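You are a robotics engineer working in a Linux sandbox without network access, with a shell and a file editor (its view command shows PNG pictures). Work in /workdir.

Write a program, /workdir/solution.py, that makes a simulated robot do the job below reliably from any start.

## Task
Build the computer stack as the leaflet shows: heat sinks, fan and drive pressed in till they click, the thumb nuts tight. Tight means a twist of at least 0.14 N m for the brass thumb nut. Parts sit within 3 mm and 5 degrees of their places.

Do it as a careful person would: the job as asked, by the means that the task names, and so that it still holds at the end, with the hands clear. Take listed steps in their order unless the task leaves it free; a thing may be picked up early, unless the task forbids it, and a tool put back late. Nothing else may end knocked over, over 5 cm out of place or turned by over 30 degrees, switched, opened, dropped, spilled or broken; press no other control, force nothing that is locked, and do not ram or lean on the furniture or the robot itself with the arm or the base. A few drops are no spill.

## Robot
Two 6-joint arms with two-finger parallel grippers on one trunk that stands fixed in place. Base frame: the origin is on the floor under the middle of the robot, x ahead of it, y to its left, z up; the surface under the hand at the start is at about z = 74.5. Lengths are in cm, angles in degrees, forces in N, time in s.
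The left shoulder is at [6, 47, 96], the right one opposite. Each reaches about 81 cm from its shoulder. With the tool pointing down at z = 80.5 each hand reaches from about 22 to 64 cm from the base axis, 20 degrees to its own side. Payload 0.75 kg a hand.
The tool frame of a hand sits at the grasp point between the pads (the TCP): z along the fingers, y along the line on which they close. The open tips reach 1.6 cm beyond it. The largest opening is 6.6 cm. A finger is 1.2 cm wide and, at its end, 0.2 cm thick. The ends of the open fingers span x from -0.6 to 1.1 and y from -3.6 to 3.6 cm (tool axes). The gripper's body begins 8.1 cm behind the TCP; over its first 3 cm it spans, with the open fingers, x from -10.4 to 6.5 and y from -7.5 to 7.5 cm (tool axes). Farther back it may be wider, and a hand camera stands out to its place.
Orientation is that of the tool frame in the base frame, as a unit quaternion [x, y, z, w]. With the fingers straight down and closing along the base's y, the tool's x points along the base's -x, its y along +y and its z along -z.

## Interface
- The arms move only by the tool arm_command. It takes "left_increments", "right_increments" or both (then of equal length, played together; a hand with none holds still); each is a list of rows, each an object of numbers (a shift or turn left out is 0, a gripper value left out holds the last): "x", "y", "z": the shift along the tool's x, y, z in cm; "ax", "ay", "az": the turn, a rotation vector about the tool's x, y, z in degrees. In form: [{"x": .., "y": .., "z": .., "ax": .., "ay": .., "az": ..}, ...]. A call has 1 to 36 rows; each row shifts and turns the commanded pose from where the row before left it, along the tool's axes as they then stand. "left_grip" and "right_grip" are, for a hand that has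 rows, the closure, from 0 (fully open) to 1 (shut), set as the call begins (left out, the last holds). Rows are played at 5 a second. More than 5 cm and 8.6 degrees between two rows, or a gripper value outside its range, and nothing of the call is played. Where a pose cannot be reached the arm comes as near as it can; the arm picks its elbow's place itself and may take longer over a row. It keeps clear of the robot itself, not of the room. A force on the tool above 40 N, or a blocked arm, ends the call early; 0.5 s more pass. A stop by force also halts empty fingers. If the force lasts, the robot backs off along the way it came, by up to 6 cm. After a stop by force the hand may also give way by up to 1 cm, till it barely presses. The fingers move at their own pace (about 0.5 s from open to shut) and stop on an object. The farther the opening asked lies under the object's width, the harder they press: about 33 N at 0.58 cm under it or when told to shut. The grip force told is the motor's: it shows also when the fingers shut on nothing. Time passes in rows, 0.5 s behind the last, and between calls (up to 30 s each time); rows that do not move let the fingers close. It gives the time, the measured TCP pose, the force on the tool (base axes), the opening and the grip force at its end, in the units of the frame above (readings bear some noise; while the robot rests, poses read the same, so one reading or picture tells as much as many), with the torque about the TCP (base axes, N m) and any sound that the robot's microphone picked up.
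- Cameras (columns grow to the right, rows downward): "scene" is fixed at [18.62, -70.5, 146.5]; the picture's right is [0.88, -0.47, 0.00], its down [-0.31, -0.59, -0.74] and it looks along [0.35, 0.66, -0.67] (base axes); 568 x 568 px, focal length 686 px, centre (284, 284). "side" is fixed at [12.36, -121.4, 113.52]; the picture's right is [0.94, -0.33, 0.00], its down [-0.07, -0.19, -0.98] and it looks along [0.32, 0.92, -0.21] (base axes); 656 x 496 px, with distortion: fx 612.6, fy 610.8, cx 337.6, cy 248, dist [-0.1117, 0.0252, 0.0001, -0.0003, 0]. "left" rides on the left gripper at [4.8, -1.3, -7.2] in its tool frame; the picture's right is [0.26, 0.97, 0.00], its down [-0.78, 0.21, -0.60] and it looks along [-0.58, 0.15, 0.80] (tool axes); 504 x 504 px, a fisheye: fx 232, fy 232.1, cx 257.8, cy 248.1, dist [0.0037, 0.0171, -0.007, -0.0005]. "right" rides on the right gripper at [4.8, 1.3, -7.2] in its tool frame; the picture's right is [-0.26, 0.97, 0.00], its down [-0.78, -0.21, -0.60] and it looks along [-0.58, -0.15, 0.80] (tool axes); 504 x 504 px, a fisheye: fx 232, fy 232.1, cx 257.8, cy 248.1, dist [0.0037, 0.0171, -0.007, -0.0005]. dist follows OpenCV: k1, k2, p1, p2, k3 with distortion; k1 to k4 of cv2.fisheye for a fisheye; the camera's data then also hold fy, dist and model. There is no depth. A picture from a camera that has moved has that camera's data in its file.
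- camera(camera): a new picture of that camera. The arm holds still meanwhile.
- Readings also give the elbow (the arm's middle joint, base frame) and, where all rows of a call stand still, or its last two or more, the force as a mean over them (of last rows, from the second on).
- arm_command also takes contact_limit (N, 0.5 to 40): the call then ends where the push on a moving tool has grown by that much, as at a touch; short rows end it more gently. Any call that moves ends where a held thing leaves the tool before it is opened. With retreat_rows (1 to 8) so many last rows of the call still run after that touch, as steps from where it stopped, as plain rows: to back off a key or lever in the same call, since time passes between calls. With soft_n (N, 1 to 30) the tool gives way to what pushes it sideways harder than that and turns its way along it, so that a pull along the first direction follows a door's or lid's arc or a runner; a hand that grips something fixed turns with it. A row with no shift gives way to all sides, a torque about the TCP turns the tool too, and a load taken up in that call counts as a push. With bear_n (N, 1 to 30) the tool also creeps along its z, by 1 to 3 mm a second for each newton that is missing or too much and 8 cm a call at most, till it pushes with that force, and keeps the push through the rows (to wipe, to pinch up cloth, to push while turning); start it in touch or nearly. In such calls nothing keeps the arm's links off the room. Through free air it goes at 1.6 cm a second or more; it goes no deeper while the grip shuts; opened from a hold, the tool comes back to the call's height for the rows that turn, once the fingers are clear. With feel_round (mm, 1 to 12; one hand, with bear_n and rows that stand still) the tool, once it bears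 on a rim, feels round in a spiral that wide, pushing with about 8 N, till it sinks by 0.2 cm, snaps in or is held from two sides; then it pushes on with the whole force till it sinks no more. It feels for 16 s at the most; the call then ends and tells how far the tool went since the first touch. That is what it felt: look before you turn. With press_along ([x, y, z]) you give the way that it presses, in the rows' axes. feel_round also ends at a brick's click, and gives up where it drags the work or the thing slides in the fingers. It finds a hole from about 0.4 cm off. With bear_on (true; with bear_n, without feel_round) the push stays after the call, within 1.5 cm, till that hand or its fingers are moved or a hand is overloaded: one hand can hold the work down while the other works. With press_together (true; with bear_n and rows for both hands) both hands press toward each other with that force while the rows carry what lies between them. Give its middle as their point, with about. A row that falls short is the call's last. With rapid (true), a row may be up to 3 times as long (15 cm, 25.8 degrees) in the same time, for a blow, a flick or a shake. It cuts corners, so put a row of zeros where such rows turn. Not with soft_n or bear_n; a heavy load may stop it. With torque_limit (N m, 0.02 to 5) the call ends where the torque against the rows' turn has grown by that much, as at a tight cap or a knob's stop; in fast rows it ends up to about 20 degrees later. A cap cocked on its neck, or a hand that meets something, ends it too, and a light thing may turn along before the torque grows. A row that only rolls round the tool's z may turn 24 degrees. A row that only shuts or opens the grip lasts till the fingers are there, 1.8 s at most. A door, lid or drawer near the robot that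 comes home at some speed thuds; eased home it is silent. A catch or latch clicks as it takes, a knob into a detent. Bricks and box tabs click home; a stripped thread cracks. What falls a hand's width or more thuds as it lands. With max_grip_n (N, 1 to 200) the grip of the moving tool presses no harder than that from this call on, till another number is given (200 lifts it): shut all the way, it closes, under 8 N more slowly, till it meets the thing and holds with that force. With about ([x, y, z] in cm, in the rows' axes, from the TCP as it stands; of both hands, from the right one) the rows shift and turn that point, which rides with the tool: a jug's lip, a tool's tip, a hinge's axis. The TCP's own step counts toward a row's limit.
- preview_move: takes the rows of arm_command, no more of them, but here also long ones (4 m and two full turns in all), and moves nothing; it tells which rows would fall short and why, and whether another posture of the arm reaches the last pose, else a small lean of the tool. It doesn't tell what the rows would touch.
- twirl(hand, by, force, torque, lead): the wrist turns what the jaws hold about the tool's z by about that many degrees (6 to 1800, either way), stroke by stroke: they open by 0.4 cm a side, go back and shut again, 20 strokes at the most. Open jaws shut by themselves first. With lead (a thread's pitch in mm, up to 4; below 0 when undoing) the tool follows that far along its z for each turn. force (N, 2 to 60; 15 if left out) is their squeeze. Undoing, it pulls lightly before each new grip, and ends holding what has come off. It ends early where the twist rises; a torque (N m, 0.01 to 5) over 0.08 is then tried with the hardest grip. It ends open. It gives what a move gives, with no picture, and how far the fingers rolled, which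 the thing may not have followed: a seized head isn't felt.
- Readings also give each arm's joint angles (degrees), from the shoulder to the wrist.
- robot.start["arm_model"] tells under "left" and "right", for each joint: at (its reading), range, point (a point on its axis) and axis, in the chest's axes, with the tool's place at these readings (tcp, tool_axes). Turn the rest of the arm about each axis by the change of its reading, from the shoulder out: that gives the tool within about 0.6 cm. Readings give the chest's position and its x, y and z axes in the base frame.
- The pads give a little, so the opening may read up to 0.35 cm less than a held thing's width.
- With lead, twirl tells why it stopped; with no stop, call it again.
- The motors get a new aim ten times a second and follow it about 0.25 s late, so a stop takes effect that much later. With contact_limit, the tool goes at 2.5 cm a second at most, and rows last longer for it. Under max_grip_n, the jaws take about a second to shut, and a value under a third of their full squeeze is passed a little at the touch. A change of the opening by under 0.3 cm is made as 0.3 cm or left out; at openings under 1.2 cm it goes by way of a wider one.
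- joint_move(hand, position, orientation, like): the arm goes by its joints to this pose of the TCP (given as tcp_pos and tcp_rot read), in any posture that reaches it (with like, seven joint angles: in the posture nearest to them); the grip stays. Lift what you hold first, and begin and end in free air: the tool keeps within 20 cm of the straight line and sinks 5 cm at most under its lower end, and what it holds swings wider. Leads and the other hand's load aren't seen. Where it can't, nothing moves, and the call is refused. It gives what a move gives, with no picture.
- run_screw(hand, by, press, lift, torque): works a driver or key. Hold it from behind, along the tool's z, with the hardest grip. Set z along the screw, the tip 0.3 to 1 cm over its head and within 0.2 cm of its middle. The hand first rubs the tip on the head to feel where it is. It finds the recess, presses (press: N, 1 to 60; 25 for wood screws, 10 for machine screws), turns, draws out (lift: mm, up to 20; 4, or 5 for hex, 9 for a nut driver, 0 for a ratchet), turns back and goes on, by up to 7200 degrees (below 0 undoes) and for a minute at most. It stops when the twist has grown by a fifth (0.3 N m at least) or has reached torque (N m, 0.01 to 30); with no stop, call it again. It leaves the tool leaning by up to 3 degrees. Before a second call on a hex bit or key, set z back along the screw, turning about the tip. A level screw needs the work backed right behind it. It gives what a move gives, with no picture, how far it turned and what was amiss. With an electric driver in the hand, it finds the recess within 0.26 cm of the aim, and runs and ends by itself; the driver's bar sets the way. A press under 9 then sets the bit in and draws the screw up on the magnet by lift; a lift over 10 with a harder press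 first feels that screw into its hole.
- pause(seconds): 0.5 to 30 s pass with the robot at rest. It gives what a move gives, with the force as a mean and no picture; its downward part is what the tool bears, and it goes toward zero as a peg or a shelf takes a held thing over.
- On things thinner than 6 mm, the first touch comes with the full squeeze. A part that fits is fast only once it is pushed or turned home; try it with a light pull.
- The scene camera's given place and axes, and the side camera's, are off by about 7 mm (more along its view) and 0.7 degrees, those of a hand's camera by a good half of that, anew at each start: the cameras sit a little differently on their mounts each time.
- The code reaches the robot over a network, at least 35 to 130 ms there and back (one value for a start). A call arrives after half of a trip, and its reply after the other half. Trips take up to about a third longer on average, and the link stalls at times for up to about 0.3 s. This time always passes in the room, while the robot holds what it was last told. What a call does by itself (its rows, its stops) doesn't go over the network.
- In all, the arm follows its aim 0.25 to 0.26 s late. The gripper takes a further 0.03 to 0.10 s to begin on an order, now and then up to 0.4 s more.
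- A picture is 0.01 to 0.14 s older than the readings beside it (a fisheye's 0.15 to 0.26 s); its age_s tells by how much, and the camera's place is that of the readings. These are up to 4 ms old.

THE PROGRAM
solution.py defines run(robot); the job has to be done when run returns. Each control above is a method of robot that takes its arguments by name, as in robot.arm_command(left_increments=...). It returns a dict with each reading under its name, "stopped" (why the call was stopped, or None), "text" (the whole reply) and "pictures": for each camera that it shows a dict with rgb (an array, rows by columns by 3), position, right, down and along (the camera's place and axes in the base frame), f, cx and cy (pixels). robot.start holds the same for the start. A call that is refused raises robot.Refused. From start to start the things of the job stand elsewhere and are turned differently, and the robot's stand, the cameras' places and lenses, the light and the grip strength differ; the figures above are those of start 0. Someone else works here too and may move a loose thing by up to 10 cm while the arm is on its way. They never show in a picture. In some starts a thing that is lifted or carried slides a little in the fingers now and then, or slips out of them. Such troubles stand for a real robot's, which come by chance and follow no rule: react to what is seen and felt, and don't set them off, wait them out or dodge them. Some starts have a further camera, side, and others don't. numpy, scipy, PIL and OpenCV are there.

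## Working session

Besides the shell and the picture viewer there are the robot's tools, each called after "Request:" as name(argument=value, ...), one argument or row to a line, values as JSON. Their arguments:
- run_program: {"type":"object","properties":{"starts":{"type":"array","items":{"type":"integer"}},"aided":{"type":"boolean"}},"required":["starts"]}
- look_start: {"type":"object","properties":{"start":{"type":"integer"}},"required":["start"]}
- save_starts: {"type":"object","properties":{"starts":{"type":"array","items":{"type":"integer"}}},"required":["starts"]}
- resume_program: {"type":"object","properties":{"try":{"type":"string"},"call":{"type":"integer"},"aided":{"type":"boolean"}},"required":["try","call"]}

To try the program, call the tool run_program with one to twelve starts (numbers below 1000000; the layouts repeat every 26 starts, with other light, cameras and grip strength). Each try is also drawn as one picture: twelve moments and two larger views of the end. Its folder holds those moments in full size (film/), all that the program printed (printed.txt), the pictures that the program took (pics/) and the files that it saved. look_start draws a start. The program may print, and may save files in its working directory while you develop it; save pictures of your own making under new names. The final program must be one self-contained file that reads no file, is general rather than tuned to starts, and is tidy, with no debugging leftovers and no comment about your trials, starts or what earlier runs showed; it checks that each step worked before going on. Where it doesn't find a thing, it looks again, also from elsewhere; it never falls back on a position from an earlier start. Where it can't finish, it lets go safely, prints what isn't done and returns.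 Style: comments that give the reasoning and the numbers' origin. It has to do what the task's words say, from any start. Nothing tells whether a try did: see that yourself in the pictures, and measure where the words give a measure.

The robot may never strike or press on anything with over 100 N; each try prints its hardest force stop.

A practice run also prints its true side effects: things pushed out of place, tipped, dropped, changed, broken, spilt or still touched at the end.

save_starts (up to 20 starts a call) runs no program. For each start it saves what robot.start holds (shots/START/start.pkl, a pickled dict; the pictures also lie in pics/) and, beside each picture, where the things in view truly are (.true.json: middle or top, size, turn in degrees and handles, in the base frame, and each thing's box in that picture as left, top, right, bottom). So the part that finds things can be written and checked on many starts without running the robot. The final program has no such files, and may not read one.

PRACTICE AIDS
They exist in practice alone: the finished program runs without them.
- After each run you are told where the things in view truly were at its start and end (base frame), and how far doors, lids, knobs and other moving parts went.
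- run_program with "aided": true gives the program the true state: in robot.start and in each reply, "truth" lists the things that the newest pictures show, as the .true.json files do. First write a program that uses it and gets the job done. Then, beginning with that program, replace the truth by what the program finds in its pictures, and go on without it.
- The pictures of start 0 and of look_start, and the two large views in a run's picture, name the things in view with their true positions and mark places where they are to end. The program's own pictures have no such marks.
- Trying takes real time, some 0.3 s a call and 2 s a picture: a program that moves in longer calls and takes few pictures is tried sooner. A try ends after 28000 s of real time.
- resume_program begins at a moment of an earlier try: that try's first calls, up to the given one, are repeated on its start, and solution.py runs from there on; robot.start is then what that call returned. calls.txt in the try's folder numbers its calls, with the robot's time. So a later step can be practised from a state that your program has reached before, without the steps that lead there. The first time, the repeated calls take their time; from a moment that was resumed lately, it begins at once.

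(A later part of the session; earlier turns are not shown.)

```bash
cd /workdir && cat src/i_hands.py
```

```text
# ---------------------------------------------------------------------------
# Looking, taking and setting down
# ---------------------------------------------------------------------------

# Places of the TCP from which the cameras see all of the work place past the fingers:
# x, y and the lean. At 21.5 cm over the table a picture covers 28 x 55 cm.
LOOKOUTS = {
    "left": [(35, 10, 0), (35, 37, 0), (45, 34, 0), (55, 36, 10), (55, 12, 16), (44, 10, 0)],
    "right": [(35, -8, 0), (35, -26, 0), (45, -22, 0), (55, -25, 14), (53, -8, 18)]}
LOOKOUT_HEIGHT = 96.0
PARKING = {"left": (24, 44, 100), "right": (24, -38, 100)}


class Hands:
    """The two arms, working one at a time in the scene."""

    def __init__(self, robot):
        self.link = Link(robot)
        self.arms = [Arm(self.link, hand) for hand in ("left", "right")]
        self.builder, self.active = self.arms[0], None
        self.scene = Scene(self.arms)
        self.rounds = 0
        self.hints = {}   # for a kind, the place round which a missing one should be sought

    def wake(self):
        """Finds where each camera sits by its own fingers, against the bare table."""
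        for arm in self.arms:
            arm.synchronise()
            self.park(arm)
        for arm in self.arms[::-1]:
            self.take_turn(arm)
            for x, y, lean in LOOKOUTS[arm.hand]:
                self.travel(arm, pose(tool_rotation(0, lean), (x, y, LOOKOUT_HEIGHT)))
                fit = Fit(Picture(self.link.shot(arm.hand)), finger_model(arm.opening),
                          inverse(arm.mount), spread(0.45, 0.3)).search()
                NOTE("track", "fingers", fit, True)  #DEV
                if fit.support > 0.6:
                    arm.mount = inverse(fit.pose)
                    break

    def park(self, arm):
        self.travel(arm, pose(DOWN, PARKING[arm.hand]))

    def take_turn(self, arm):
        if self.active not in (arm, None):
            self.park(self.active)
        self.active = arm

    def look(self, arm):
        return View(arm, self.link.shot(arm.hand))

    def look_at(self, place, yaw=0, height=13, beyond=2):
        """A view of a place from above, with the hand turned by yaw from its usual way."""
        arm = self.builder
        if length((place - arm.shoulder)[:2]) > UPRIGHT_REACH + 6:
            arm = min(self.arms, key=lambda arm: length(place - arm.shoulder))
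        yaw += heading(place - arm.shoulder)
        self.take_turn(arm)
        self.travel(arm, pose(tool_rotation(yaw), (*place[:2], TABLE + height)
                              + about_z(yaw) @ (beyond, 0, 0)), FULL_OPENING)
        return self.look(arm)

    def search(self, place, wanted):
        """Looks round a place from up to three sides, for as long as something is wanted.

        The views slant by 22 degrees, because straight below the camera brass glares white.
        """
        for yaw in (0, 110, -110):
            if wanted():
                self.scene.update(self.look_at(place, yaw, height=17, beyond=-5), search=True)

    def survey(self):
        """Looks over the whole work place, each time from slightly different places."""
        aside = about_z(137 * self.rounds) @ (3.0 * (self.rounds > 0), 0, 0)
        self.rounds += 1
        scene, views = self.scene, []
        for arm in sorted(self.arms, key=lambda arm: arm is not self.active):
            self.take_turn(arm)
            for x, y, lean in LOOKOUTS[arm.hand]:
                place = np.minimum((x, y, LOOKOUT_HEIGHT) + aside, (55, 99, 99))
                self.travel(arm, pose(tool_rotation(0, lean), place), FULL_OPENING)
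                views.append(self.look(arm))
        scene.take_in(views)
        for patch in scene.floor.patches():
            self.search(patch, lambda: at_cells(scene.floor.heights, patch) > 0
                        and any(map(scene.lacks, SMALL_PARTS)))

    def follow_hints(self):
        """Searches round the places where things have gone missing."""
        if self.scene.frame_is_lost():
            self.hints[FRAME] = self.scene.frame_was
        while self.hints:
            kind, place = self.hints.popitem()
            self.search(place, lambda: self.scene.lacks(kind))

    def find(self, kind):
        """A loose thing of this kind, the one that is taken most easily."""
        def effort(thing):
            grasp = best_grasp(self.scene, thing) if kind.count > 1 else None
            return 10 * (thing.misses + thing.setbacks) + (grasp.cost if grasp else 100)

        self.follow_hints()
        for _ in range(3):
            things = [thing for thing in self.scene.all_of(kind) if thing.misses < 2]
            if things:
                return min(things, key=effort)
            self.scene.upset.add(kind)
            self.survey()
        raise Trouble(f"no {kind.name} can be seen")

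    def travel(self, arm, target, opening=None):
        """Goes up as far as needed, across and down. A load is kept, and carried low."""
        start, opening = arm.tool, None if arm.load else opening
        if self.scene.floor is None:
            height = LOOKOUT_HEIGHT - 1
        else:
            obstacles = Obstacles(self.scene)
            points = np.vstack([hand_points(arm.opening), hand_points(opening or arm.opening),
                                load_points(arm.load)])
            # A spacer that someone has moved, or a frame gone missing, may stand anywhere.
            unseen = (FRAME if self.scene.lacks(FRAME) else LONG_SPACER).size[2] + 0.5
            tools = [start] + [arm.forward(joints)[0] for _, joints
                               in arm.path(arm.joints, arm.within_reach(target), 1.5)]
            height = max(max(obstacles.safe_height(tool, points),
                             TABLE + unseen - (points @ tool[2, :3]).min()) for tool in tools)
        stops = [at_height(where, height) for where in (start, target)
                 if where[2, 3] < height - 0.2]
        if opening and opening > arm.opening + 0.3 and start[2, 3] < height - 0.2:
            self.go(arm, stops.pop(0))
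        self.go(arm, *stops, target, opening=opening)

    def go(self, arm, *targets, **how):
        """A move that must neither be stopped nor lose the load."""
        done = arm.move(*targets, **how)
        if arm.load and arm.opening < arm.load.width - 0.5:
            kind, arm.load = arm.load.kind, None
            self.hints[kind] = arm.tool[:3, 3]
            self.scene.upset.add(kind)
            self.recover(arm)
            raise Trouble(f"the {kind.name} slipped out of the fingers")
        if not done:
            self.recover(arm)
            raise Trouble("the arm was stopped")

    def recover(self, arm):
        """Rises straight up after a stop."""
        arm.move(shift(z=max(87 - arm.tool[2, 3], 1)) @ arm.tool, step=2.0, learn=0)
        arm.synchronise()

    def settle(self, arm, target, tolerance):
        """Comes down to a target in free air until the tool stands closely over it."""
        corners = np.vstack([(PAD_X, 0, TIP), load_points(arm.load)])
        for tries, above in enumerate((0.3, 0, 0, 0, 0)):
            self.go(arm, shift(z=above) @ target, step=1.0, learn=0.6)
            misses = apply(arm.tool, corners) - apply(target, corners)
            if not above and np.linalg.norm(misses[:, :2], axis=1).max() < tolerance:
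                break
        NOTE("settle", tries, np.linalg.norm(misses[:, :2], axis=1).max(), misses[0])  #DEV

    def plan_grasp(self, thing, keep_out, place=None, near=None):
        """The best grasp. Where there is none, a neighbour that is in the way is moved first."""
        scene = self.scene
        grasp = best_grasp(scene, thing, keep_out, near=near, place=place)
        if grasp:
            return grasp
        thing.setbacks += 1
        for other in sorted(scene.all_of(MAIN, *SMALL_PARTS),
                            key=lambda other: length(other.middle - thing.middle))[:5]:
            freed = other is not thing and best_grasp(scene, thing, but=[other], place=place)
            if freed and best_grasp(scene, other):
                self.relay(other, keep_out | lane(freed))
                raise Trouble(f"the {other.kind.name} was in the way")
        raise Trouble(f"the {thing.kind.name} can't be reached")

    def approach(self, thing, keep_out, place):
        """Hovers over a thing and looks at it closely. Returns the grasp."""
        scene = self.scene
        if thing.kind in SMALL_PARTS:
            # Only views from several sides tell whether it stands on the table or higher.
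            self.search(thing.middle, lambda: thing in scene.map.things
                        and scene.map.height_doubt(thing) > 0.1)
        grasp = self.plan_grasp(thing, keep_out, place)
        for _ in range(3):
            arm, planned = grasp.arm, grasp.tool
            self.take_turn(arm)
            hover = Obstacles(scene).safe_height(planned, hand_points(FULL_OPENING))
            self.travel(arm, at_height(planned, max(hover, planned[2, 3] + 3)), FULL_OPENING)
            if not scene.confirm(self.look(arm), thing):
                self.hints[thing.kind] = thing.middle
                raise Trouble(f"the {thing.kind.name} isn't where it was")
            # The same grasp is kept if it is nearly as good, as it was just measured in it.
            grasp = self.plan_grasp(thing, keep_out, place, near=planned)
            if grasp.arm is arm and turn_between(planned, grasp.tool) < 20:
                return grasp
        raise Trouble(f"no grasp of the {thing.kind.name} holds good on a closer look")

    def pick(self, thing, keep_out=NOWHERE, place=None):
        """Takes a thing and lifts it clear. Returns the arm that holds it."""
        grasp, kind = self.approach(thing, keep_out, place), thing.kind
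        arm, up = grasp.arm, thing.pose[:3, 2] if kind in BOARDS else UP
        thing.tried.append(grasp.tool)
        NOTE("grasp", arm.hand, kind.name, thing.middle, grasp.cost, angle_between(grasp.tool[:3, 2], -UP))  #DEV
        if kind in (ADDON, PANEL):
            self.settle(arm, shift(*up * 1.05) @ grasp.tool, 0.1)
        else:
            top = kind.size[2] - GRIP_HEIGHT[kind] if thing.upright else thing.height / 2 + 0.3
            over = shift(*up * (top + 0.4)) @ grasp.tool
            self.go(arm, at_height(over, arm.tool[2, 3]), opening=grasp.opening, learn=0.6)
            self.go(arm, over, step=1.5, learn=0.6)
        # Friction may hold the arm 0.6 cm short. If it stays high, a finger stands on the thing.
        # Fingers that are to skim the table are lowered until they touch it.
        for lower in (0, 0.2, 0.4)[int(tip_height(grasp.tool, grasp.opening) < 0.12):]:
            self.go(arm, shift(z=-lower) @ grasp.tool, step=0.6, learn=0)
            down = arm.tool[2, 3] - grasp.tool[2, 3] < 0.2
            if down:
                break
        before = arm.tool  #DEV
        if down:
            arm.grip(0)
        NOTE("closed", arm.opening, grasp.width, to_twist(inverse(before) @ arm.tool), down)  #DEV
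        if not (down and 0.5 * grasp.width < arm.opening < grasp.width + 0.5):
            arm.grip(grasp.opening)
            thing.setbacks += 1
            self.scene.upset.add(kind)
            self.recover(arm)
            raise Trouble(f"the fingers missed the {kind.name}")
        self.scene.map.remove(thing)
        arm.load = Load(thing, inverse(arm.tool) @ thing.pose, arm.opening)
        self.go(arm, shift(z=2.5) @ grasp.tool, step=1.2, learn=0)
        arm.load.inspect(self.look(arm))
        if kind is MAIN:
            # It may have been leaning on a part, and hiding it.
            self.hints |= {other: thing.middle for other in SMALL_PARTS if self.scene.lacks(other)}
        return arm

    def release(self, arm, opening, rise):
        """Takes the load off the arm's springs, opens the fingers and rises."""
        arm.move(arm.tool, learn=0)
        arm.load, where = None, arm.tool
        arm.grip(min(opening, FULL_OPENING))
        arm.move(shift(z=rise) @ where, step=1.5, learn=0)

    def resting_place(self, arm, keep_out):
        """The best place for the held thing, or None if it has to go back where it came from."""
        if self.scene.frame_is_lost():
            self.follow_hints()
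            self.take_turn(arm)
        # A long board is taken much better from the rack than from the bare table.
        if arm.load.kind in (ADDON, PANEL):
            return None
        return best_resting_place(self.scene, arm, keep_out) or best_resting_place(self.scene, arm)

    def set_down(self, arm, keep_out=NOWHERE):
        """Sets the held thing on free table where the building arm can take it."""
        scene, load, seen = self.scene, arm.load, None
        self.take_turn(arm)
        for _ in range(3):
            spot = self.resting_place(arm, keep_out)
            tool = spot.tool if spot else load.origin.pose @ inverse(load.pose)
            place = tool @ load.pose
            if seen is not None and length((place - seen)[:3, 3]) < 3:
                break
            self.travel(arm, shift(z=3.6) @ tool)
            view, seen = self.look(arm), place
            load.inspect(view)
            scene.update(view, search=True, reach=24)
        NOTE("rest", arm.hand, load.kind.name, place[:3, 3], spot and spot.cost)  #DEV
        self.travel(arm, shift(z=3.6) @ tool)
        self.go(arm, shift(z=0.6) @ tool, step=1.5, learn=0.6)
        self.go(arm, shift(z=-0.05) @ tool, step=0.3, learn=0)
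        if arm.tool[2, 3] > tool[2, 3] + 0.5:
            scene.floor.block(place[:3, 3])
            self.recover(arm)
            raise Trouble(f"the {load.kind.name} doesn't come down on the table")
        moved = (arm.tool @ load.pose - place)[:3, 3]
        self.release(arm, arm.opening + PLAY, 3.5)
        if spot:
            scene.map.add(Thing(load.kind, load.model, shift(*moved[:2]) @ place),
                          spread([0.4, 0.4, 0.02], [0.2, 0.2, 6]))
        else:
            scene.map.add(load.origin, spread([0.4, 0.4, 0.1], [1, 1, 4]))

    def relay(self, thing, keep_out):
        self.set_down(self.pick(thing, keep_out), keep_out)
        if thing.kind is MAIN:
            # Only now does it show what the board was resting on.
            self.scene.update(self.look_at(thing.middle), search=True)
```

```bash
cd /workdir && cat src/g_scene.py
```

```text
# ---------------------------------------------------------------------------
# The scene: the table's top and the things on it
# ---------------------------------------------------------------------------

CELL = 0.25
GRID = np.dstack([*np.meshgrid(np.arange(16, 92, CELL), np.arange(-56, 72, CELL))])
NOWHERE = np.zeros(GRID.shape[:2], bool)
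NUDGE = spread([0.6, 0.6, 0.02], [0.1, 0.1, 5])


def cells(points):
    return (np.asarray(points)[..., :2] - GRID[0, 0]) / CELL


def at_cells(layer, points):
    index = np.clip(np.rint(cells(points)), 0, np.array(layer.shape[1::-1]) - 1).astype(int)
    return layer[index[..., 1], index[..., 0]]


def raise_heights(heights, model, where):
    """Enters a model's solids into a layer of heights above the table."""
    for corners in model.corners():
        corners = apply(where, corners)
        first = np.maximum(np.floor(cells(corners).min(0)), 0).astype(int)
        last = np.ceil(cells(corners).max(0)).astype(int) + 1
        window = heights[first[1]:max(last[1], 0), first[0]:max(last[0], 0)]
        if window.size:
            inside = fill_hull(np.zeros(window.shape, np.uint8), cells(corners) - first)
            np.maximum(window, inside * (corners[:, 2].max() - TABLE), out=window)
    return heights


def footprint(thing):
    return raise_heights(np.zeros(NOWHERE.shape, np.float32), thing.model, thing.pose) > 0


class Floor:
    """Where the table is bare, how far this work place reaches and what else stands on it."""

    def __init__(self, views, things):
        bare, white, yellow = np.zeros((3, *GRID.shape[:2]), bool)
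        for overhead in map(Overhead, views):
            bare |= self.on_grid(overhead, overhead.bare)
            white |= self.on_grid(overhead, overhead.grey & (overhead.value > 1.2))
            yellow |= self.on_grid(overhead, overhead.classes["warm"])
        leaflet = self._leaflet(bare, white)
        # Yellow tape bounds the work place. It ends 2.5 cm short of the table's edge.
        pieces = ndimage.label(opened(bare & ~yellow & (leaflet == 0), 1.6 / CELL))[0]
        before_robot = pieces[np.abs(GRID - (38, 5)).max(-1) < 12]
        own = np.isin(pieces, before_robot[before_robot > 0])
        own = fill_hull(np.zeros(own.shape, np.uint8), cells(GRID[own])) > 0
        self.top = fill_hull(np.zeros(own.shape, np.uint8), cells(GRID[pieces > 0])) > 0
        self.top &= ~grown(~self.top, 0.5 / CELL)
        self.station = grown(own, 3.5 / CELL) & (leaflet < 1)
        for thing in things:
            if thing.on_table:
                bare |= grown(footprint(thing), 1.0 / CELL)
        # Whatever else covers the table is the rack or the peg plate, 1.5 cm high at most.
        covered = opened(~np.where(own, bare, closed(bare | yellow, 0.75 / CELL)), 0.3 / CELL)
        # The robot keeps its hands off its stand, up to x = 18.5 and 9.8 cm over the table.
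        stand = 9.8 * (GRID[..., 0] < 18.5)
        self.own, self.heights = own, np.max([1.5 * covered, leaflet, stand], 0).astype(np.float32)

    def clear(self, area):
        """Frees an area that has turned out to hold nothing but things of the map."""
        self.heights[area & (self.heights == 1.5)] = 0

    def block(self, place):
        """Enters something unknown that has been felt at a place."""
        near = np.linalg.norm(GRID - place[:2], axis=-1) < 1.5
        self.heights[near] = np.maximum(self.heights[near], 1.6)

    def shows(self, place, eye):
        """Whether a place of this work place is in sight. The leaflet's drawings pass for parts."""
        ray = np.linspace(place, eye, 40)
        behind = at_cells(self.heights, ray) > np.maximum(ray[:, 2] - TABLE, 2)
        return at_cells(self.station, place) and not behind.any()

    def patches(self):
        """The middles of covered areas that have the size of a small part."""
        labels, count = ndimage.label((self.heights > 0) & self.station)
        areas = [GRID[labels == label] for label in range(1, count + 1)]
        return [np.r_[area.mean(0), TABLE] for area in areas if 1 < len(area) * CELL ** 2 < 30]

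    @staticmethod
    def on_grid(overhead, layer):
        source = overhead.pixels(np.dstack([GRID, np.full(GRID.shape[:2], TABLE)]))
        return cv2.remap(layer.astype(np.uint8), source.astype(np.float32), None,
                         cv2.INTER_NEAREST) > 0

    @staticmethod
    def _leaflet(bare, white):
        """The heights of the leaflet: 42 cm wide and 28 high, rising at up to 70 degrees.

        Its foot is the line with bare table before it and white paper behind it.
        """
        offsets = np.dstack([*np.meshgrid(*[np.arange(-92, 93) * CELL] * 2)])
        best = (-np.inf,)
        for yaw in np.arange(-40, 41, 2.5):
            depth, across = (offsets @ about_z(yaw)[:2, :2]).transpose(2, 0, 1)
            before, behind = ((np.abs(across) < 21) & (np.abs(depth - middle) < 0.75)
                              for middle in (-0.75, 0.75))
            score = sum(cv2.filter2D(layer.astype(np.float32), -1, kernel.astype(np.float32),
                                     borderType=cv2.BORDER_CONSTANT)
                        for layer, kernel in ((bare, before - 1.0 * behind), (white, behind)))
            score[GRID[..., 0] < 45] = 0
            best = max(best, (score.max(), yaw, score.argmax()))
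        _, yaw, cell = best
        depth, across = ((GRID - GRID.reshape(-1, 2)[cell]) @ about_z(yaw)[:2, :2]).T
        return (np.clip(2.7 * (depth + 0.3), 0, 28) * (np.abs(across) < 23)).T


class Scene:
    """Keeps the map up to date from the views."""

    def __init__(self, arms):
        self.map, self.floor = Map(arms), None
        self.models = {kind: kind.model for kind in KINDS}
        self.frame_was = None       # its middle, as it was last known
        self.upset = set(SPACERS)   # the kinds of which one may have fallen over
        self.set_built(0)

    def set_built(self, count):
        """Takes the parts of so many steps into the frame's model."""
        self.built, self.models[FRAME] = count, frame_model()
        self.loose = {kind: kind.count for kind in KINDS}
        for kind, place, _ in STEPS[:count]:
            self.models[FRAME].include(kind.model, *place)
            self.loose[kind] -= 1
        for frame in self.all_of(FRAME):
            frame.model = self.models[FRAME]

    def all_of(self, *kinds):
        return [thing for thing in self.map.things if thing.kind in kinds]

    def lacks(self, kind):
        """Whether a loose thing of this kind isn't on the map."""
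        return sum(not thing.misses for thing in self.all_of(kind)) < self.loose[kind]

    def frame_is_lost(self):
        return self.frame_was is not None and self.lacks(FRAME)

    def covers(self, view, place, radius, but=None):
        """The things that may hide some of a ball from the camera."""
        eye = view.camera[:3, 3]
        found = [(view.load.model, view.tool @ view.load.pose)] if view.load else []
        for thing in self.map.things:
            share = np.clip((thing.middle - eye) @ unit(place - eye), 0, length(place - eye))
            gap = length(eye + share * unit(place - eye) - thing.middle)
            if thing is not but and gap < radius + thing.radius:
                found.append((thing.model, thing.pose))
        return found

    def track(self, view, thing):
        """Finds a known thing again. Returns None if too little of it can show in the view."""
        covers = self.covers(view, thing.middle, thing.radius, thing)
        # The boards have 0.45 mm of play on the posts, which passes for a tilt of the frame.
        play = spread(0, [0.3, 0.3, 0]) * (thing.kind is FRAME and self.built > 0)
        fit = self.map.fit(view, thing, covers, play)
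        sighting = fit.sighting()[0]
        if sighting.weights.sum() < min(0.5 * sighting.whole, 70):
            return None
        fit.search()
        found = fit.support > (0.35 if thing.kind is NUT else 0.42) and fit.surprise < 16
        if not found or fit.support < 0.6:
            # It may have been nudged, which mustn't be taken for an error of the arm.
            wider = self.map.fit(view, thing, covers, play + NUDGE).search()
            if wider.support > (fit.support + 0.1 if found else 0.55) and (
                    wider.surprise < (40 if thing.kind is FRAME else 16)):
                self.map.loosen(thing, NUDGE)
                fit, found = wider, True
                NOTE("nudged", thing.kind.name, fit, fit.twist)  #DEV
        NOTE("track", thing.kind.name, fit, found)  #DEV
        if found:
            self.map.accept(view, thing, fit)
        if thing.kind in self.upset & set(TUMBLED) and length(fit.pose[:3, 3]) < 18:
            found |= self._turn_over(view, thing, covers)
        thing.misses = 0 if found else thing.misses + 1
        return bool(found)

    def _turn_over(self, view, thing, covers):
        """Returns whether a fallen part turns out to rest on another side than it seemed."""
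        where = other_side_up(view, thing, covers)
        if where is not None:
            NOTE("flipped", thing.kind.name, upward(thing.pose), upward(where))  #DEV
            doubt = spread([0.3, 0.3, self.map.height_doubt(thing)], [0.2, 0.2, 5])
            self.map.remove(thing)
            thing.pose = where
            self.map.add(thing, doubt)
        return where is not None

    def update(self, view, search=False, reach=40):
        """Tracks the things in view, the large first, as they correct the camera's pose best.

        If one is missing, or on request, the view is searched for things not on the map.
        """
        eye = view.camera[:3, 3]
        for frame in self.all_of(FRAME):
            self.frame_was = frame.middle
        for thing in sorted(self.map.things, key=lambda thing: -thing.radius):
            if length(thing.middle - eye) < reach and self.track(view, thing) is False:
                search = True
        if search:
            self.discover(view)

    def confirm(self, view, thing):
        """Whether a close view shows the thing about where the map has it."""
        thing.misses += 1
        self.update(view, reach=max(24, length(thing.middle - view.camera[:3, 3]) + 1))
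        return not thing.misses and thing in self.map.things

    def _forget(self, overhead):
        """A missed thing stays an obstacle until its place is seen bare or it is found anew."""
        for thing in [thing for thing in self.map.things if thing.misses]:
            shape = overhead.silhouette(thing.model, thing.pose)
            if not self.lacks(thing.kind) or (
                    np.count_nonzero(overhead.bare & shape) > 0.75 * np.count_nonzero(shape)):
                self.map.remove(thing)

    def discover(self, view):
        """Adds the things to the map that the view shows and the map lacks."""
        overhead = Overhead(view, self.floor)
        hidden = np.zeros_like(overhead.free)
        for thing in self.map.things:
            if not thing.misses:
                hidden |= overhead.silhouette(thing.model, thing.pose)
        if view.load:
            hidden |= overhead.silhouette(view.load.model, view.tool @ view.load.pose)
        for kind in KINDS:
            if not self.loose[kind] or (kind.count == 1 and not self.lacks(kind)):
                continue
            upset = kind in self.upset
            for blob in overhead.blobs(kind, grown(hidden, 0.2 * overhead.scale), upset):
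                place = overhead.places(blob.hull.mean(0), 1.0)
                if not self.floor.shows(place, overhead.eye):
                    continue
                visible = overhead.free & ~hidden
                fit = recognise(kind, self.models[kind], blob, visible, upset)
                if fit is None:
                    continue
                where = overhead.camera @ fit.pose
                overlap = blob.overlap(kind.model, where, visible)
                NOTE("new", kind.name, fit, overlap, blob.hue, where[:3, 3])  #DEV
                # Shadows that pass for parts reach about 0.55 in support and 0.65 in overlap.
                least = 0.5 if kind.colour == "dark" or not upset else 0.4
                if fit.support < (max(least, 1.35 - overlap) if kind in SMALL_PARTS else 0.55):
                    continue
                hidden |= overhead.silhouette(fit.model, where)
                if fit.expected > 0.7 * fit.sighting()[0].whole:
                    self._enter(view, overhead, kind, fit)
                    if kind.count == 1:
                        break
        self._forget(overhead)
        self.floor.clear(Floor.on_grid(overhead, overhead.bare))

    def _enter(self, view, overhead, kind, fit):
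        """Puts a newly found thing on the map, resting as it must."""
        where, eye = view.camera @ fit.pose, view.camera[:3, 3]
        shape = overhead.silhouette(kind.model, overhead.camera @ fit.pose)
        foot = overhead.pixels((overhead.camera @ fit.pose)[:3, 3])
        ring = cv2.circle(np.zeros(shape.shape, np.uint8), np.rint(foot).astype(int).tolist(),
                          round((length(kind.size[:2]) / 2 + 0.8) * overhead.scale), 1, -1) > 0
        ring &= overhead.free & ~grown(shape, 0.5 * overhead.scale)
        share = np.count_nonzero(overhead.bare & ring) / max(ring.sum(), 1)
        NOTE("ring", kind.name, share)  #DEV
        thing, up = Thing(kind, self.models[kind], where), upward(where)
        thing.found_from = eye
        if kind is MAIN or angle_between((overhead.camera @ fit.guess)[:3, :3] @ up, UP) > 5:
            # It may lean on anything.
            doubt = spread([3, 3, 1], 15)
        else:
            # The height that it rests on, and how sure that is. With little bare table round its
            # foot, a part may stand on the peg plate (0.6 cm high) or just beside it.
            level, unsure = (RACK, 0.8) if kind in BOARDS else (0, 0.02) if (
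                kind is FRAME or share > 0.7) else (0.6, 0.2) if share < 0.05 else (0.3, 0.3)
            ray, drop = thing.middle - eye, TABLE + level + thing.height / 2 - eye[2]
            thing.pose = kind.placed(swing(where[:3, :3] @ up, UP) @ where[:3, :3],
                                     eye + ray * drop / ray[2])
            tilt = 3.0 if kind in BOARDS else 0.2
            doubt = spread([3, 3, unsure], [tilt, tilt, 15])
        for lost in [lost for lost in self.map.things if lost.misses]:
            if (lost.kind is kind or lost.kind in SMALL_PARTS) and (
                    length(lost.middle - thing.middle) < 1.5):
                self.map.remove(lost)
        self.map.add(thing, doubt)
        again = self.map.fit(view, thing)
        again.twist = to_twist(inverse(again.guess) @ fit.pose)
        self.map.accept(view, thing, again.refine())
        if thing.on_table:
            self.floor.clear(grown(footprint(thing), 1.0 / CELL))

    def take_in(self, views):
        """Maps the table and everything on it from a round of views."""
        self.floor = Floor(views, [])
        for view in views:
            self.update(view, search=True)
            view.picture.gradients.clear()
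        # The things have shown how the arms err, so the floor now comes out truer.
        self.floor = Floor(views, self.map.things)
        for thing in list(self.map.things):
            if not self.floor.shows(thing.middle, thing.found_from):
                self.map.remove(thing)
```

```bash
cd /workdir && cat dev/st.py && grep -n "grasp\|rest\|trouble\|prepare" runs/040_start123/notes.txt | cut -c1-170 | head -80
```

```text
# restores the job's state of a logged run offline: job,R=load(run,n); job.view(n)
exec(open('/workdir/dev/core.py').read())
def NOTE(tag,*a):
    if tag in SHOW: print(tag,*['sup %.2f exp %.0f sur %.0f'%(x.support,x.expected,x.surprise) if isinstance(x,Fit) else x for x in a])
SHOW=set()
def load(run,n):
    R=Replay(run); job=Job(R); R.link=job.link; R.arms={a.hand:a for a in job.arms}
    S=pickle.load(open(f'/workdir/runs/{run}/states.pkl','rb')); st=pickle.loads(S[max(k for k in S if k<=n)]); sc=job.scene
    for a,d in zip(job.arms,st['arms']): a.__dict__.update(d)
    K={k.name:k for k in KINDS}
    for nm,p,o,m,b in st['things']:
        t=Thing(K[nm],sc.models[K[nm]],p); t.misses,t.setbacks=m,b; sc.map.things.append(t)
    sc.map.covariance=st['cov']; sc.floor=Floor.__new__(Floor); sc.floor.__dict__.update(st['floor']); sc.set_built(st['built'])
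    return job,R
236:56 t176 prepare None [] False -8.61
243:58 t189 grasp left main board [47.05 30.66 76.4 ] 1.03 16.91
300:86 t245 grasp left large heat sink [32.36 29.11 75.31] 0.48 0.08
343:113 t290 grasp right small heat sink [ 28.56 -13.61  75.2 ] 6.22 0.05
356:121 t300 rest right small heat sink [26.5 -5.  74.5] 0.02
369:130 t319 grasp left small heat sink [26.5  -5.15 75.2 ] 0.92 0.01
412:158 t366 grasp left long spacer [36.77  0.03 76.01] 0.00 0.07
452:180 t409 grasp right long spacer [38.51 -4.83 76.01] 6.00 0.04
464:188 t418 rest right long spacer [32.5 -2.  74.5] 0.01
478:197 t438 grasp left long spacer [32.47 -2.13 76.  ] 0.00 0.03
511:220 t482 grasp right long spacer [48.59 -3.33 76.6 ] 6.82 7.98
524:228 t492 rest right long spacer [32.5 -2.  74.5] 0.01
537:237 t512 grasp left long spacer [32.6  -2.03 76.  ] 0.00 0.04
572:261 t552 grasp right long spacer [ 56.68 -11.59  76.  ] 6.81 7.99
586:270 t564 rest right long spacer [32.5 -2.  74.5] 0.01
599:279 t583 grasp left long spacer [32.41 -2.23 76.  ] 0.00 0.03
630:299 t615 grasp left add-on board [39.24 43.69 76.25] 0.01 0.47
640:307 t627 trouble the add-on board slipped out of the fingers
649:311 t645 grasp left add-on board [39.65 43.92 76.17] 0.01 0.56
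689:335 t687 grasp left fan [54.8  29.84 75.01] 0.03 0.07
808:391 t805 grasp left drive [44.92 32.11 75.09] 0.13 2.19
816:398 t818 trouble the drive slipped out of the fingers
831:402 t829 grasp left drive [45.25 31.98 75.1 ] 0.02 0.01
876:430 t875 grasp left short spacer [54.42 22.1  75.62] 0.00 0.16
910:452 t912 grasp left short spacer [55.45 16.62 75.6 ] 0.00 0.13
943:477 t963 grasp right short spacer [ 32.32 -13.24  75.61] 6.00 0.08
954:485 t973 rest right short spacer [29.5 -3.5 74.5] 0.02
966:494 t992 grasp left short spacer [29.5  -3.53 75.6 ] 0.00 0.02
997:516 t1029 grasp right short spacer [54.3  -6.95 75.2 ] 37.33 15.00
1008:524 t1041 rest right short spacer [33.05 -1.05 75.2 ] 0.01
1019:532 t1052 grasp right short spacer [32.55 -1.98 75.2 ] 35.25 5.00
1030:540 t1061 rest right short spacer [31.95 -2.95 75.2 ] 0.02
1041:548 t1072 grasp right short spacer [32.62 -1.89 75.2 ] 35.25 5.00
1052:556 t1081 rest right short spacer [33.05 -1.05 75.2 ] 0.02
1063:564 t1091 grasp right short spacer [32.57 -1.89 75.2 ] 35.25 5.00
1074:572 t1101 rest right short spacer [31.95 -2.95 75.2 ] 0.03
1085:580 t1111 grasp right short spacer [32.57 -1.77 75.2 ] 35.25 5.00
1096:588 t1120 rest right short spacer [33.05 -1.05 75.2 ] 0.02
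1107:596 t1131 grasp right short spacer [32.65 -1.87 75.2 ] 35.25 5.00
1118:604 t1140 rest right short spacer [33.05 -1.05 75.2 ] 0.02
1124:610 t1150 trouble the short spacer couldn't be taken upright
1132:614 t1164 grasp left short spacer [32.46 -2.24 75.2 ] 28.07 53.00
1142:623 t1183 rest left short spacer [29.5  7.  74.5] 0.19
1153:631 t1197 grasp left short spacer [29.5   6.84 75.6 ] 0.00 0.01
1183:651 t1227 grasp left top panel [48.35 44.6  75.88] 0.01 0.26
1217:675 t1267 grasp left thumb nut [51.78 18.19 75.07] 0.00 0.01
1303:768 t1432 grasp left thumb nut [34.28  3.46 75.08] 0.00 0.04
1389:864 t1617 grasp right thumb nut [32.77 -8.32 75.09] 6.00 0.03
1398:872 t1626 rest right thumb nut [29.5 -3.5 74.5] 0.02
1408:881 t1645 grasp left thumb nut [29.32 -3.84 75.1 ] 0.00 0.00
1498:982 t1823 grasp right thumb nut [ 40.23 -14.14  75.09] 6.00 0.03
1508:990 t1833 rest right thumb nut [35.5 -0.5 74.5] 0.02
1517:999 t1853 grasp left thumb nut [35.39 -0.57 75.1 ] 0.00 0.00
1531:1011 t1880 trouble the frame isn't where it was
1537:1015 t1894 rest left thumb nut [34.  26.5 74.5] 0.02
1546:1023 t1907 grasp left thumb nut [34.1  26.38 75.1 ] 0.00 0.01
1560:1034 t1934 trouble the frame isn't where it was
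1566:1038 t1948 rest left thumb nut [34.  26.5 74.5] 0.04
1575:1046 t1961 grasp left thumb nut [33.9  26.47 75.1 ] 0.00 0.00
```

```bash
cd /workdir && cat src/e_map.py && cat dev/harness.py
```

```text
# ---------------------------------------------------------------------------
# The map: where the things are and how the arms err, in one Kalman filter
# ---------------------------------------------------------------------------

# How far the joints' readings may be off, from the shoulder to the wrist. The task gives
# 2 to 6 degrees at the fingertips; fits show that the two rolling joints bring most of it.
OFFSET_DOUBT = np.array([1.5, 0.4, 0.4, 3.0, 0.8, 3.0]) * DEG


class View:
    """A picture from a hand's camera, with the fingers marked as hiding the room."""

    def __init__(self, arm, shot):
        self.arm, self.read_joints = arm, arm.joints - arm.offsets
        self.load = arm.load
        self.picture = picture = Picture(shot)
        to_camera, shares = inverse(arm.mount), np.linspace(0, 1, 5)[:, None]
        for hull in finger_hulls(arm.opening):
            points = hull[:, None, None] + (hull[None, :, None] - hull[:, None, None]) * shares
            pixels = picture.project(apply(to_camera, points.reshape(-1, 3)))
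            picture.cover(cv2.convexHull(pixels.astype(np.float32))[:, 0], margin=2)
        # The gripper's body fills the picture from 72 degrees off the fingers' direction.
        picture.free[picture.all_rays() @ arm.mount[2, :3] < 0.3] = 0

    @property
    def tool(self):
        return self.arm.forward(self.read_joints + self.arm.offsets)[0]

    @property
    def camera(self):
        return self.tool @ self.arm.mount

    def pixels(self, points):
        return self.picture.project(apply(inverse(self.camera), points))


def as_it_rests(kind, model, where):
    """The model by which a thing is known at a pose."""
    return model if upward(where)[2] > 0 else TUMBLED.get(kind, model)


class Thing:
    """The frame or a loose part, with its true pose in the base frame."""

    def __init__(self, kind, model, where):
        self.kind, self.model, self.pose = kind, model, where
        self.radius = length(kind.size) / 2
        self.misses = self.setbacks = 0   # views that didn't show it; failed tries to take it
        self.tried = []                   # the tool's poses in those tries
        self.found_from = self.middle     # the camera's place when it was first seen

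    @property
    def middle(self):
        return apply(self.pose, self.kind.size[2] / 2 * UP)

    @property
    def height(self):
        return self.kind.height(upward(self.pose))

    @property
    def upright(self):
        return upward(self.pose)[2] > 0

    @property
    def lying(self):
        return upward(self.pose)[2] == 0

    @property
    def on_table(self):
        """Whether it rests on the table itself rather than on the peg plate or the rack."""
        return self.middle[2] - self.height / 2 < TABLE + 0.3


class Load:
    """A thing in the fingers, with its pose in the tool's axes."""

    def __init__(self, thing, where, width):
        self.kind, self.model, self.width = thing.kind, thing.model, width
        kind = self.kind
        # A round part's axes are chosen to suit the fingers, and either end of a tube is its top.
        renamed = np.eye(3)
        if not kind.period:
            renamed = about_z(heading(where[1] if abs(where[1, 2]) < 0.7 else thing.pose[2]))
        if kind in SPACERS and where[2, 2] > 0:
            renamed = renamed @ DOWN
        where = where @ kind.turned(renamed)
        self.origin = Thing(kind, self.model, thing.pose @ kind.turned(renamed))   # as it lay
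        # The closing fingers square the part and bring it to their middle.
        face = np.abs(where[1, :3]).argmax()
        across = where[:3, face] * np.sign(where[1, face])
        held = apply(where, (-0.95, -2.1, 1.0) if kind is MAIN else kind.size[2] / 2 * UP)
        square = pose(swing(across, (0, 1, 0)))
        self.pose = shift(held[0], 0, held[2]) @ square @ shift(*-held) @ where

    @property
    def lean(self):
        return angle_between(self.pose[:3, 2], -UP)

    @property
    def sits_well(self):
        """Whether it can be built in as it is held. A nut must lie on the wrist's axis."""
        if self.kind is NUT:
            return self.lean < 4 and abs(self.pose[0, 3]) < 0.25
        return self.lean < (35 if self.kind in BOARDS else 9 if self.kind in SPACERS else 13)

    def inspect(self, view):
        """Measures how the thing sits in the fingers. It may have slid or turned there."""
        guess, best = inverse(view.arm.mount) @ self.pose, None
        model = as_it_rests(self.kind, self.model, self.origin.pose)
        # Blur changes a thin tube's apparent width, and so its distance, by some 4 percent.
        ray = 0.04 * np.r_[inverse(guess)[:3, 3], 0, 0, 0] * (self.kind in SPACERS)
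        for doubt in (spread([0.08, 0.05, 0.07], [1.0, 1.5, 1.0]),
                      spread([0.3, 0.06, 0.3], [2, 6, 2]), spread([0.6, 0.08, 0.6], [3, 14, 3])):
            doubt = in_own_axes(doubt, self.pose)
            fit = Fit(view.picture, model, guess, doubt + np.outer(ray, ray)).search()
            # A pose mustn't win merely by putting more of its edges out beyond the fingers.
            if best is None or (fit.merit / max(fit.expected, best.expected, 1)
                                > best.merit / max(best.expected, 1) + 0.08):
                best, found = fit, squared_up(self.pose @ from_twist(doubt @ fit.prior @ fit.twist))
        NOTE("load", self.kind.name, best, to_twist(found @ inverse(self.pose)), found[:3, 3])  #DEV
        if best.support > 0.33:
            self.pose = found
        return best.support > 0.33


class Map:
    """Twelve unknowns for each arm (joint offsets, camera mount) and six for each thing."""

    def __init__(self, arms):
        self.arms, self.things = list(arms), []
        # The fingers fix the camera's mount to 0.2 mm at their tips, but less well its turn.
        own = block_diag(np.diag(OFFSET_DOUBT ** 2), spread(0.02, 0.25))
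        self.covariance = block_diag(*[own] * len(self.arms))

    def _slot(self, thing):
        first = 12 * len(self.arms) + 6 * self.things.index(thing)
        return slice(first, first + 6)

    def add(self, thing, doubt):
        self.things.append(thing)
        self.covariance = block_diag(self.covariance, in_own_axes(doubt, thing.pose))
        return thing

    def remove(self, thing):
        slot = self._slot(thing)
        self.covariance = np.delete(np.delete(self.covariance, slot, 0), slot, 1)
        self.things.remove(thing)

    def loosen(self, thing, doubt):
        slot = self._slot(thing)
        self.covariance[slot, slot] += in_own_axes(doubt, thing.pose)

    def height_doubt(self, thing):
        up, slot = np.r_[thing.pose[2, :3], 0, 0, 0], self._slot(thing)
        return np.sqrt(up @ self.covariance[slot, slot] @ up)

    def _slopes(self, view, thing):
        """How the thing's twist, as the camera sees it, depends on the unknowns."""
        tool, jacobian = view.arm.forward(view.read_joints + view.arm.offsets)
        causes = np.c_[jacobian, block_diag(tool[:3, :3], tool[:3, :3])]
        causes[:3] += np.cross(causes[3:].T, thing.pose[:3, 3] - tool[:3, 3]).T
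        slopes = np.zeros((6, len(self.covariance)))
        first = 12 * self.arms.index(view.arm)
        slopes[:, first:first + 12] = -block_diag(*[thing.pose[:3, :3].T] * 2) @ causes
        slopes[:, self._slot(thing)] = np.eye(6)
        return slopes

    def fit(self, view, thing, covers=(), more=np.zeros((6, 6))):
        """A fit that is to search as widely as the map doubts the thing's pose, and more."""
        slopes, to_camera = self._slopes(view, thing), inverse(view.camera)
        # The calibrated arm still errs by 0.3 mm and 0.1 degrees from picture to picture.
        scatter = 0.03 + 0.1 * DEG * max(length(apply(to_camera, thing.middle)) - 10, 0)
        doubt = slopes @ self.covariance @ slopes.T + spread(scatter, 0.12)
        doubt += in_own_axes(more, thing.pose)
        if thing.kind in SMALL_PARTS:
            # Blur changes a small part's apparent size, and so its distance, by some 3 percent.
            ray = inverse(to_camera @ thing.pose)[:3, 3]
            doubt[:3, :3] += 0.03 ** 2 * np.outer(ray, ray)
        covers = [(model, to_camera @ where) for model, where in covers]
        return Fit(view.picture, as_it_rests(thing.kind, thing.model, thing.pose),
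                   to_camera @ thing.pose, doubt, covers)

    def accept(self, view, thing, fit):
        """Takes what the fit has learnt into all the unknowns."""
        gain = self.covariance @ self._slopes(view, thing).T @ fit.prior
        change = gain @ fit.twist
        self.covariance -= gain @ (fit.doubt - fit.covariance) @ gain.T
        self.covariance = (self.covariance + self.covariance.T) / 2
        for arm, part in zip(self.arms, change[:12 * len(self.arms)].reshape(-1, 12)):
            arm.offsets = arm.offsets + part[:6]
            arm.mount = squared_up(from_twist(part[6:]) @ arm.mount)
        for each in self.things:
            each.pose = squared_up(each.pose @ from_twist(change[self._slot(each)]))
# development harness: solution.py execs this; src is snapshotted at the start of each try
exec(open('/workdir/dev/core.py').read())
sys.path.insert(0,'/workdir/dev'); from rec import Rec
import traceback,resource
os.makedirs('fits',exist_ok=True)
_log=open('notes.txt','w'); _S=dict(n=0,t=0,pic=-1,truth=None,job=None)
def _f(x):
    if isinstance(x,Fit): return 'sup %.2f exp %.0f sur %.0f'%(x.support,x.expected,x.surprise)
    if isinstance(x,float) or isinstance(x,np.floating): return '%.2f'%x
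    if isinstance(x,list) and x and isinstance(x[0],Fit): return '(%.2f %.2f)'%(x[0].support,x[1].support)
    if isinstance(x,np.ndarray) and x.shape==(6,): return str(x[:3])+str((x[3:]/DEG).round(1))
    return str(x)
def NOTE(tag,*a):
    if tag=='call':
        r=a[1]; _S['t']=r['time']; extra=[l for l in r['text'].split('\n') if not l.startswith(('left','right','chest','time','truth'))]
        if not(extra or r['stopped']): return
        a=(a[0],r['stopped'],' | '.join(extra)[:400])
    rec=_S['rec']; n=len(rec.log)-1
    if tag=='joints':
        pickle.dump((n,)+a,_jl); _jl.flush(); return
    if tag=='audit':
        if a[1]==len(STEPS) and globals().get('AUDIT'): audit(a[0])
        return
    if tag=='step':
        _states[n]=snapshot(a[0]); pickle.dump(_states,open('states.pkl','wb')); a=a[1:]
    if tag in('load','check') or (tag=='track' and (not a[2] or (a[0]=='frame' and a[1].pose[2,3]<24))):
        try: cv2.imwrite(f'fits/{n:04d}_{tag}_{a[0].replace(" ","")}.jpg',label(draw([a[1]],300,gain=1.3),f'{n} {tag} {a[0][:7]} {a[1].support:.2f}'))
        except Exception as e: pass
    if tag=='check': a=a+(a[1].twist,)
    line=f"{n} t{_S['t']:.0f} {tag} "+' '.join(_f(x) for x in a)
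    _log.write(line+'\n'); _log.flush()
_states={}; _jl=open('joints.pkl','wb')
def audit(job):
    arm=job.builder
    def curve(n,d):
        out=[]; j0=arm.reading('joint angles')[-1]
        for k in range(n):
            arm.command=arm.command@pose(about_z(d)); arm._play([{'az':d},{'x':0.},{'x':0.}])
            out.append((j0-arm.reading('joint angles')[-1],arm.reading('wrist_torque')[2]))
            if abs(out[-1][1])>.4: break
        return ' '.join('%.1f:%.2f'%o for o in out)
    for i in range(15,19):
        frame=job.find(FRAME); nut=apply(frame.pose,STEPS[i][1])
        wound=arm.posture(pose(DOWN,nut+(0.55+TIP)*UP)); wound[5]=ROLL_RANGE*DEG; tool=arm.forward(wound)[0]
        job.travel(arm,at_height(tool,CLEAR),2.9); job.go(arm,shift(z=1.0)@tool,step=1.,learn=.6)
        nut=job.centre_on(nut,.3); NOTE('AUD free',curve(3,1.5)); arm.grip(0)
        NOTE('AUD fwd' if i%2 else 'AUD back',curve(14,1.5 if i%2 else -1.0),arm.opening)
        job.release(arm,2.9,CLEAR-arm.tool[2,3]); job.scene.map.loosen(frame,NUDGE); arm.grip(6.6); job.check_seat(i)
def snapshot(job):
    sc=job.scene
    return pickle.dumps(dict(arms=[{k:getattr(a,k) for k in('offsets','mount','command','bias','tint')} for a in job.arms],
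        things=[(t.kind.name,t.pose,t.on_table,t.misses,t.setbacks) for t in sc.map.things],cov=sc.map.covariance,floor=sc.floor.__dict__,
        built=sc.built,hints={k.name:v for k,v in job.hints.items()},active=job.active and job.active.hand,rounds=job.rounds))
def restore(rec,state=True):
    job=Job(rec); job.link.readings=rec.now
    if not state: return job
    S=pickle.load(open(f'/workdir/runs/{RESUME[0]}/states.pkl','rb')); st=pickle.loads(S[max(k for k in S if k<=RESUME[1]+1)]); sc=job.scene
    for a,d in zip(job.arms,st['arms']): a.__dict__.update(d)
    K={k.name:k for k in KINDS}
    for n,p,o,m,b in st['things']:
        t=Thing(K[n],sc.models[K[n]],p); t.misses,t.setbacks=m,b; sc.map.things.append(t)
    sc.map.covariance=st['cov']; sc.floor=Floor.__new__(Floor); sc.floor.__dict__.update(st['floor'])
    sc.set_built(st['built']); job.hints={K[k]:v for k,v in st['hints'].items()}
    job.active={a.hand:a for a in job.arms}.get(st['active']); job.rounds=st['rounds']
    return job
# practice of the recovery: lets a carried part go at a random point of its way
import random
_rng=random.Random(); _travel,_play=Hands.travel,Arm._play
def _travel2(self,arm,target,opening=None):
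    D=globals().get('DROPS'); l=arm.load
    if D and l and not getattr(l,'rolled',0):
        l.rolled=1; done=_S.setdefault('dropped',{})
        _S['drop']=_rng.random()<D.get(l.kind.name,D.get('any',0)) and done.get(l.kind,0)<(l.kind.count+1)//2
        if _S['drop']: done[l.kind]=done.get(l.kind,0)+1
    return _travel(self,arm,target,opening)
def _play2(self,rows,opening=None,**k):
    if _S.get('drop') and self.load and len(rows)>=4:
        _S['drop']=False; n=_rng.randint(1,min(len(rows)-3,20))
        _play(self,rows[:n]); NOTE('DROP',self.load.kind.name,(self.tool@self.load.pose)[:3,3],angle_between((self.tool@self.load.pose)[:3,2],UP))
        _play(self,rows[n:n+3],min(self.opening+0.35,6.6)); _play(self,[{'x':0.}],6.6); _play(self,[{'x':0.}],0)
        T=self.link.robot.camera(camera='scene').get('truth',[]); NOTE('TRUTH',[(t['centre'],t['tilt']) for t in T if NAMES.get(t['name'],t['name']).endswith(self.load.kind.name)])
        self.guess_command(); return False
    return _play(self,rows,opening,**k)
Hands.travel,Arm._play=_travel2,_play2
_run=run
def run(robot):
    rec=_S['rec']=Rec(robot)
    if 'RESUME' in globals():
        old=pickle.load(open(f'/workdir/runs/{RESUME[0]}/log.pkl','rb'))[0][2]
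        for p in old['pictures'].values(): p['rgb']=cv2.imdecode(p['rgb'],1)[...,::-1]
        rec.now=robot.start; rec.start=old; rec.log=[('start',{},old)]+[('skip',{},{})]*RESUME[1]
    t0=time.time(); c0=time.process_time()
    try: (globals().get('experiment') or _run)(rec)
    except Exception: traceback.print_exc(file=sys.stdout)
    print('calls',len(rec.log),'sim %.0f real %.0f cpu %.0f mem %d'%(_S['t'],time.time()-t0,time.process_time()-c0,resource.getrusage(0).ru_maxrss//1024))
    rec.save()
```

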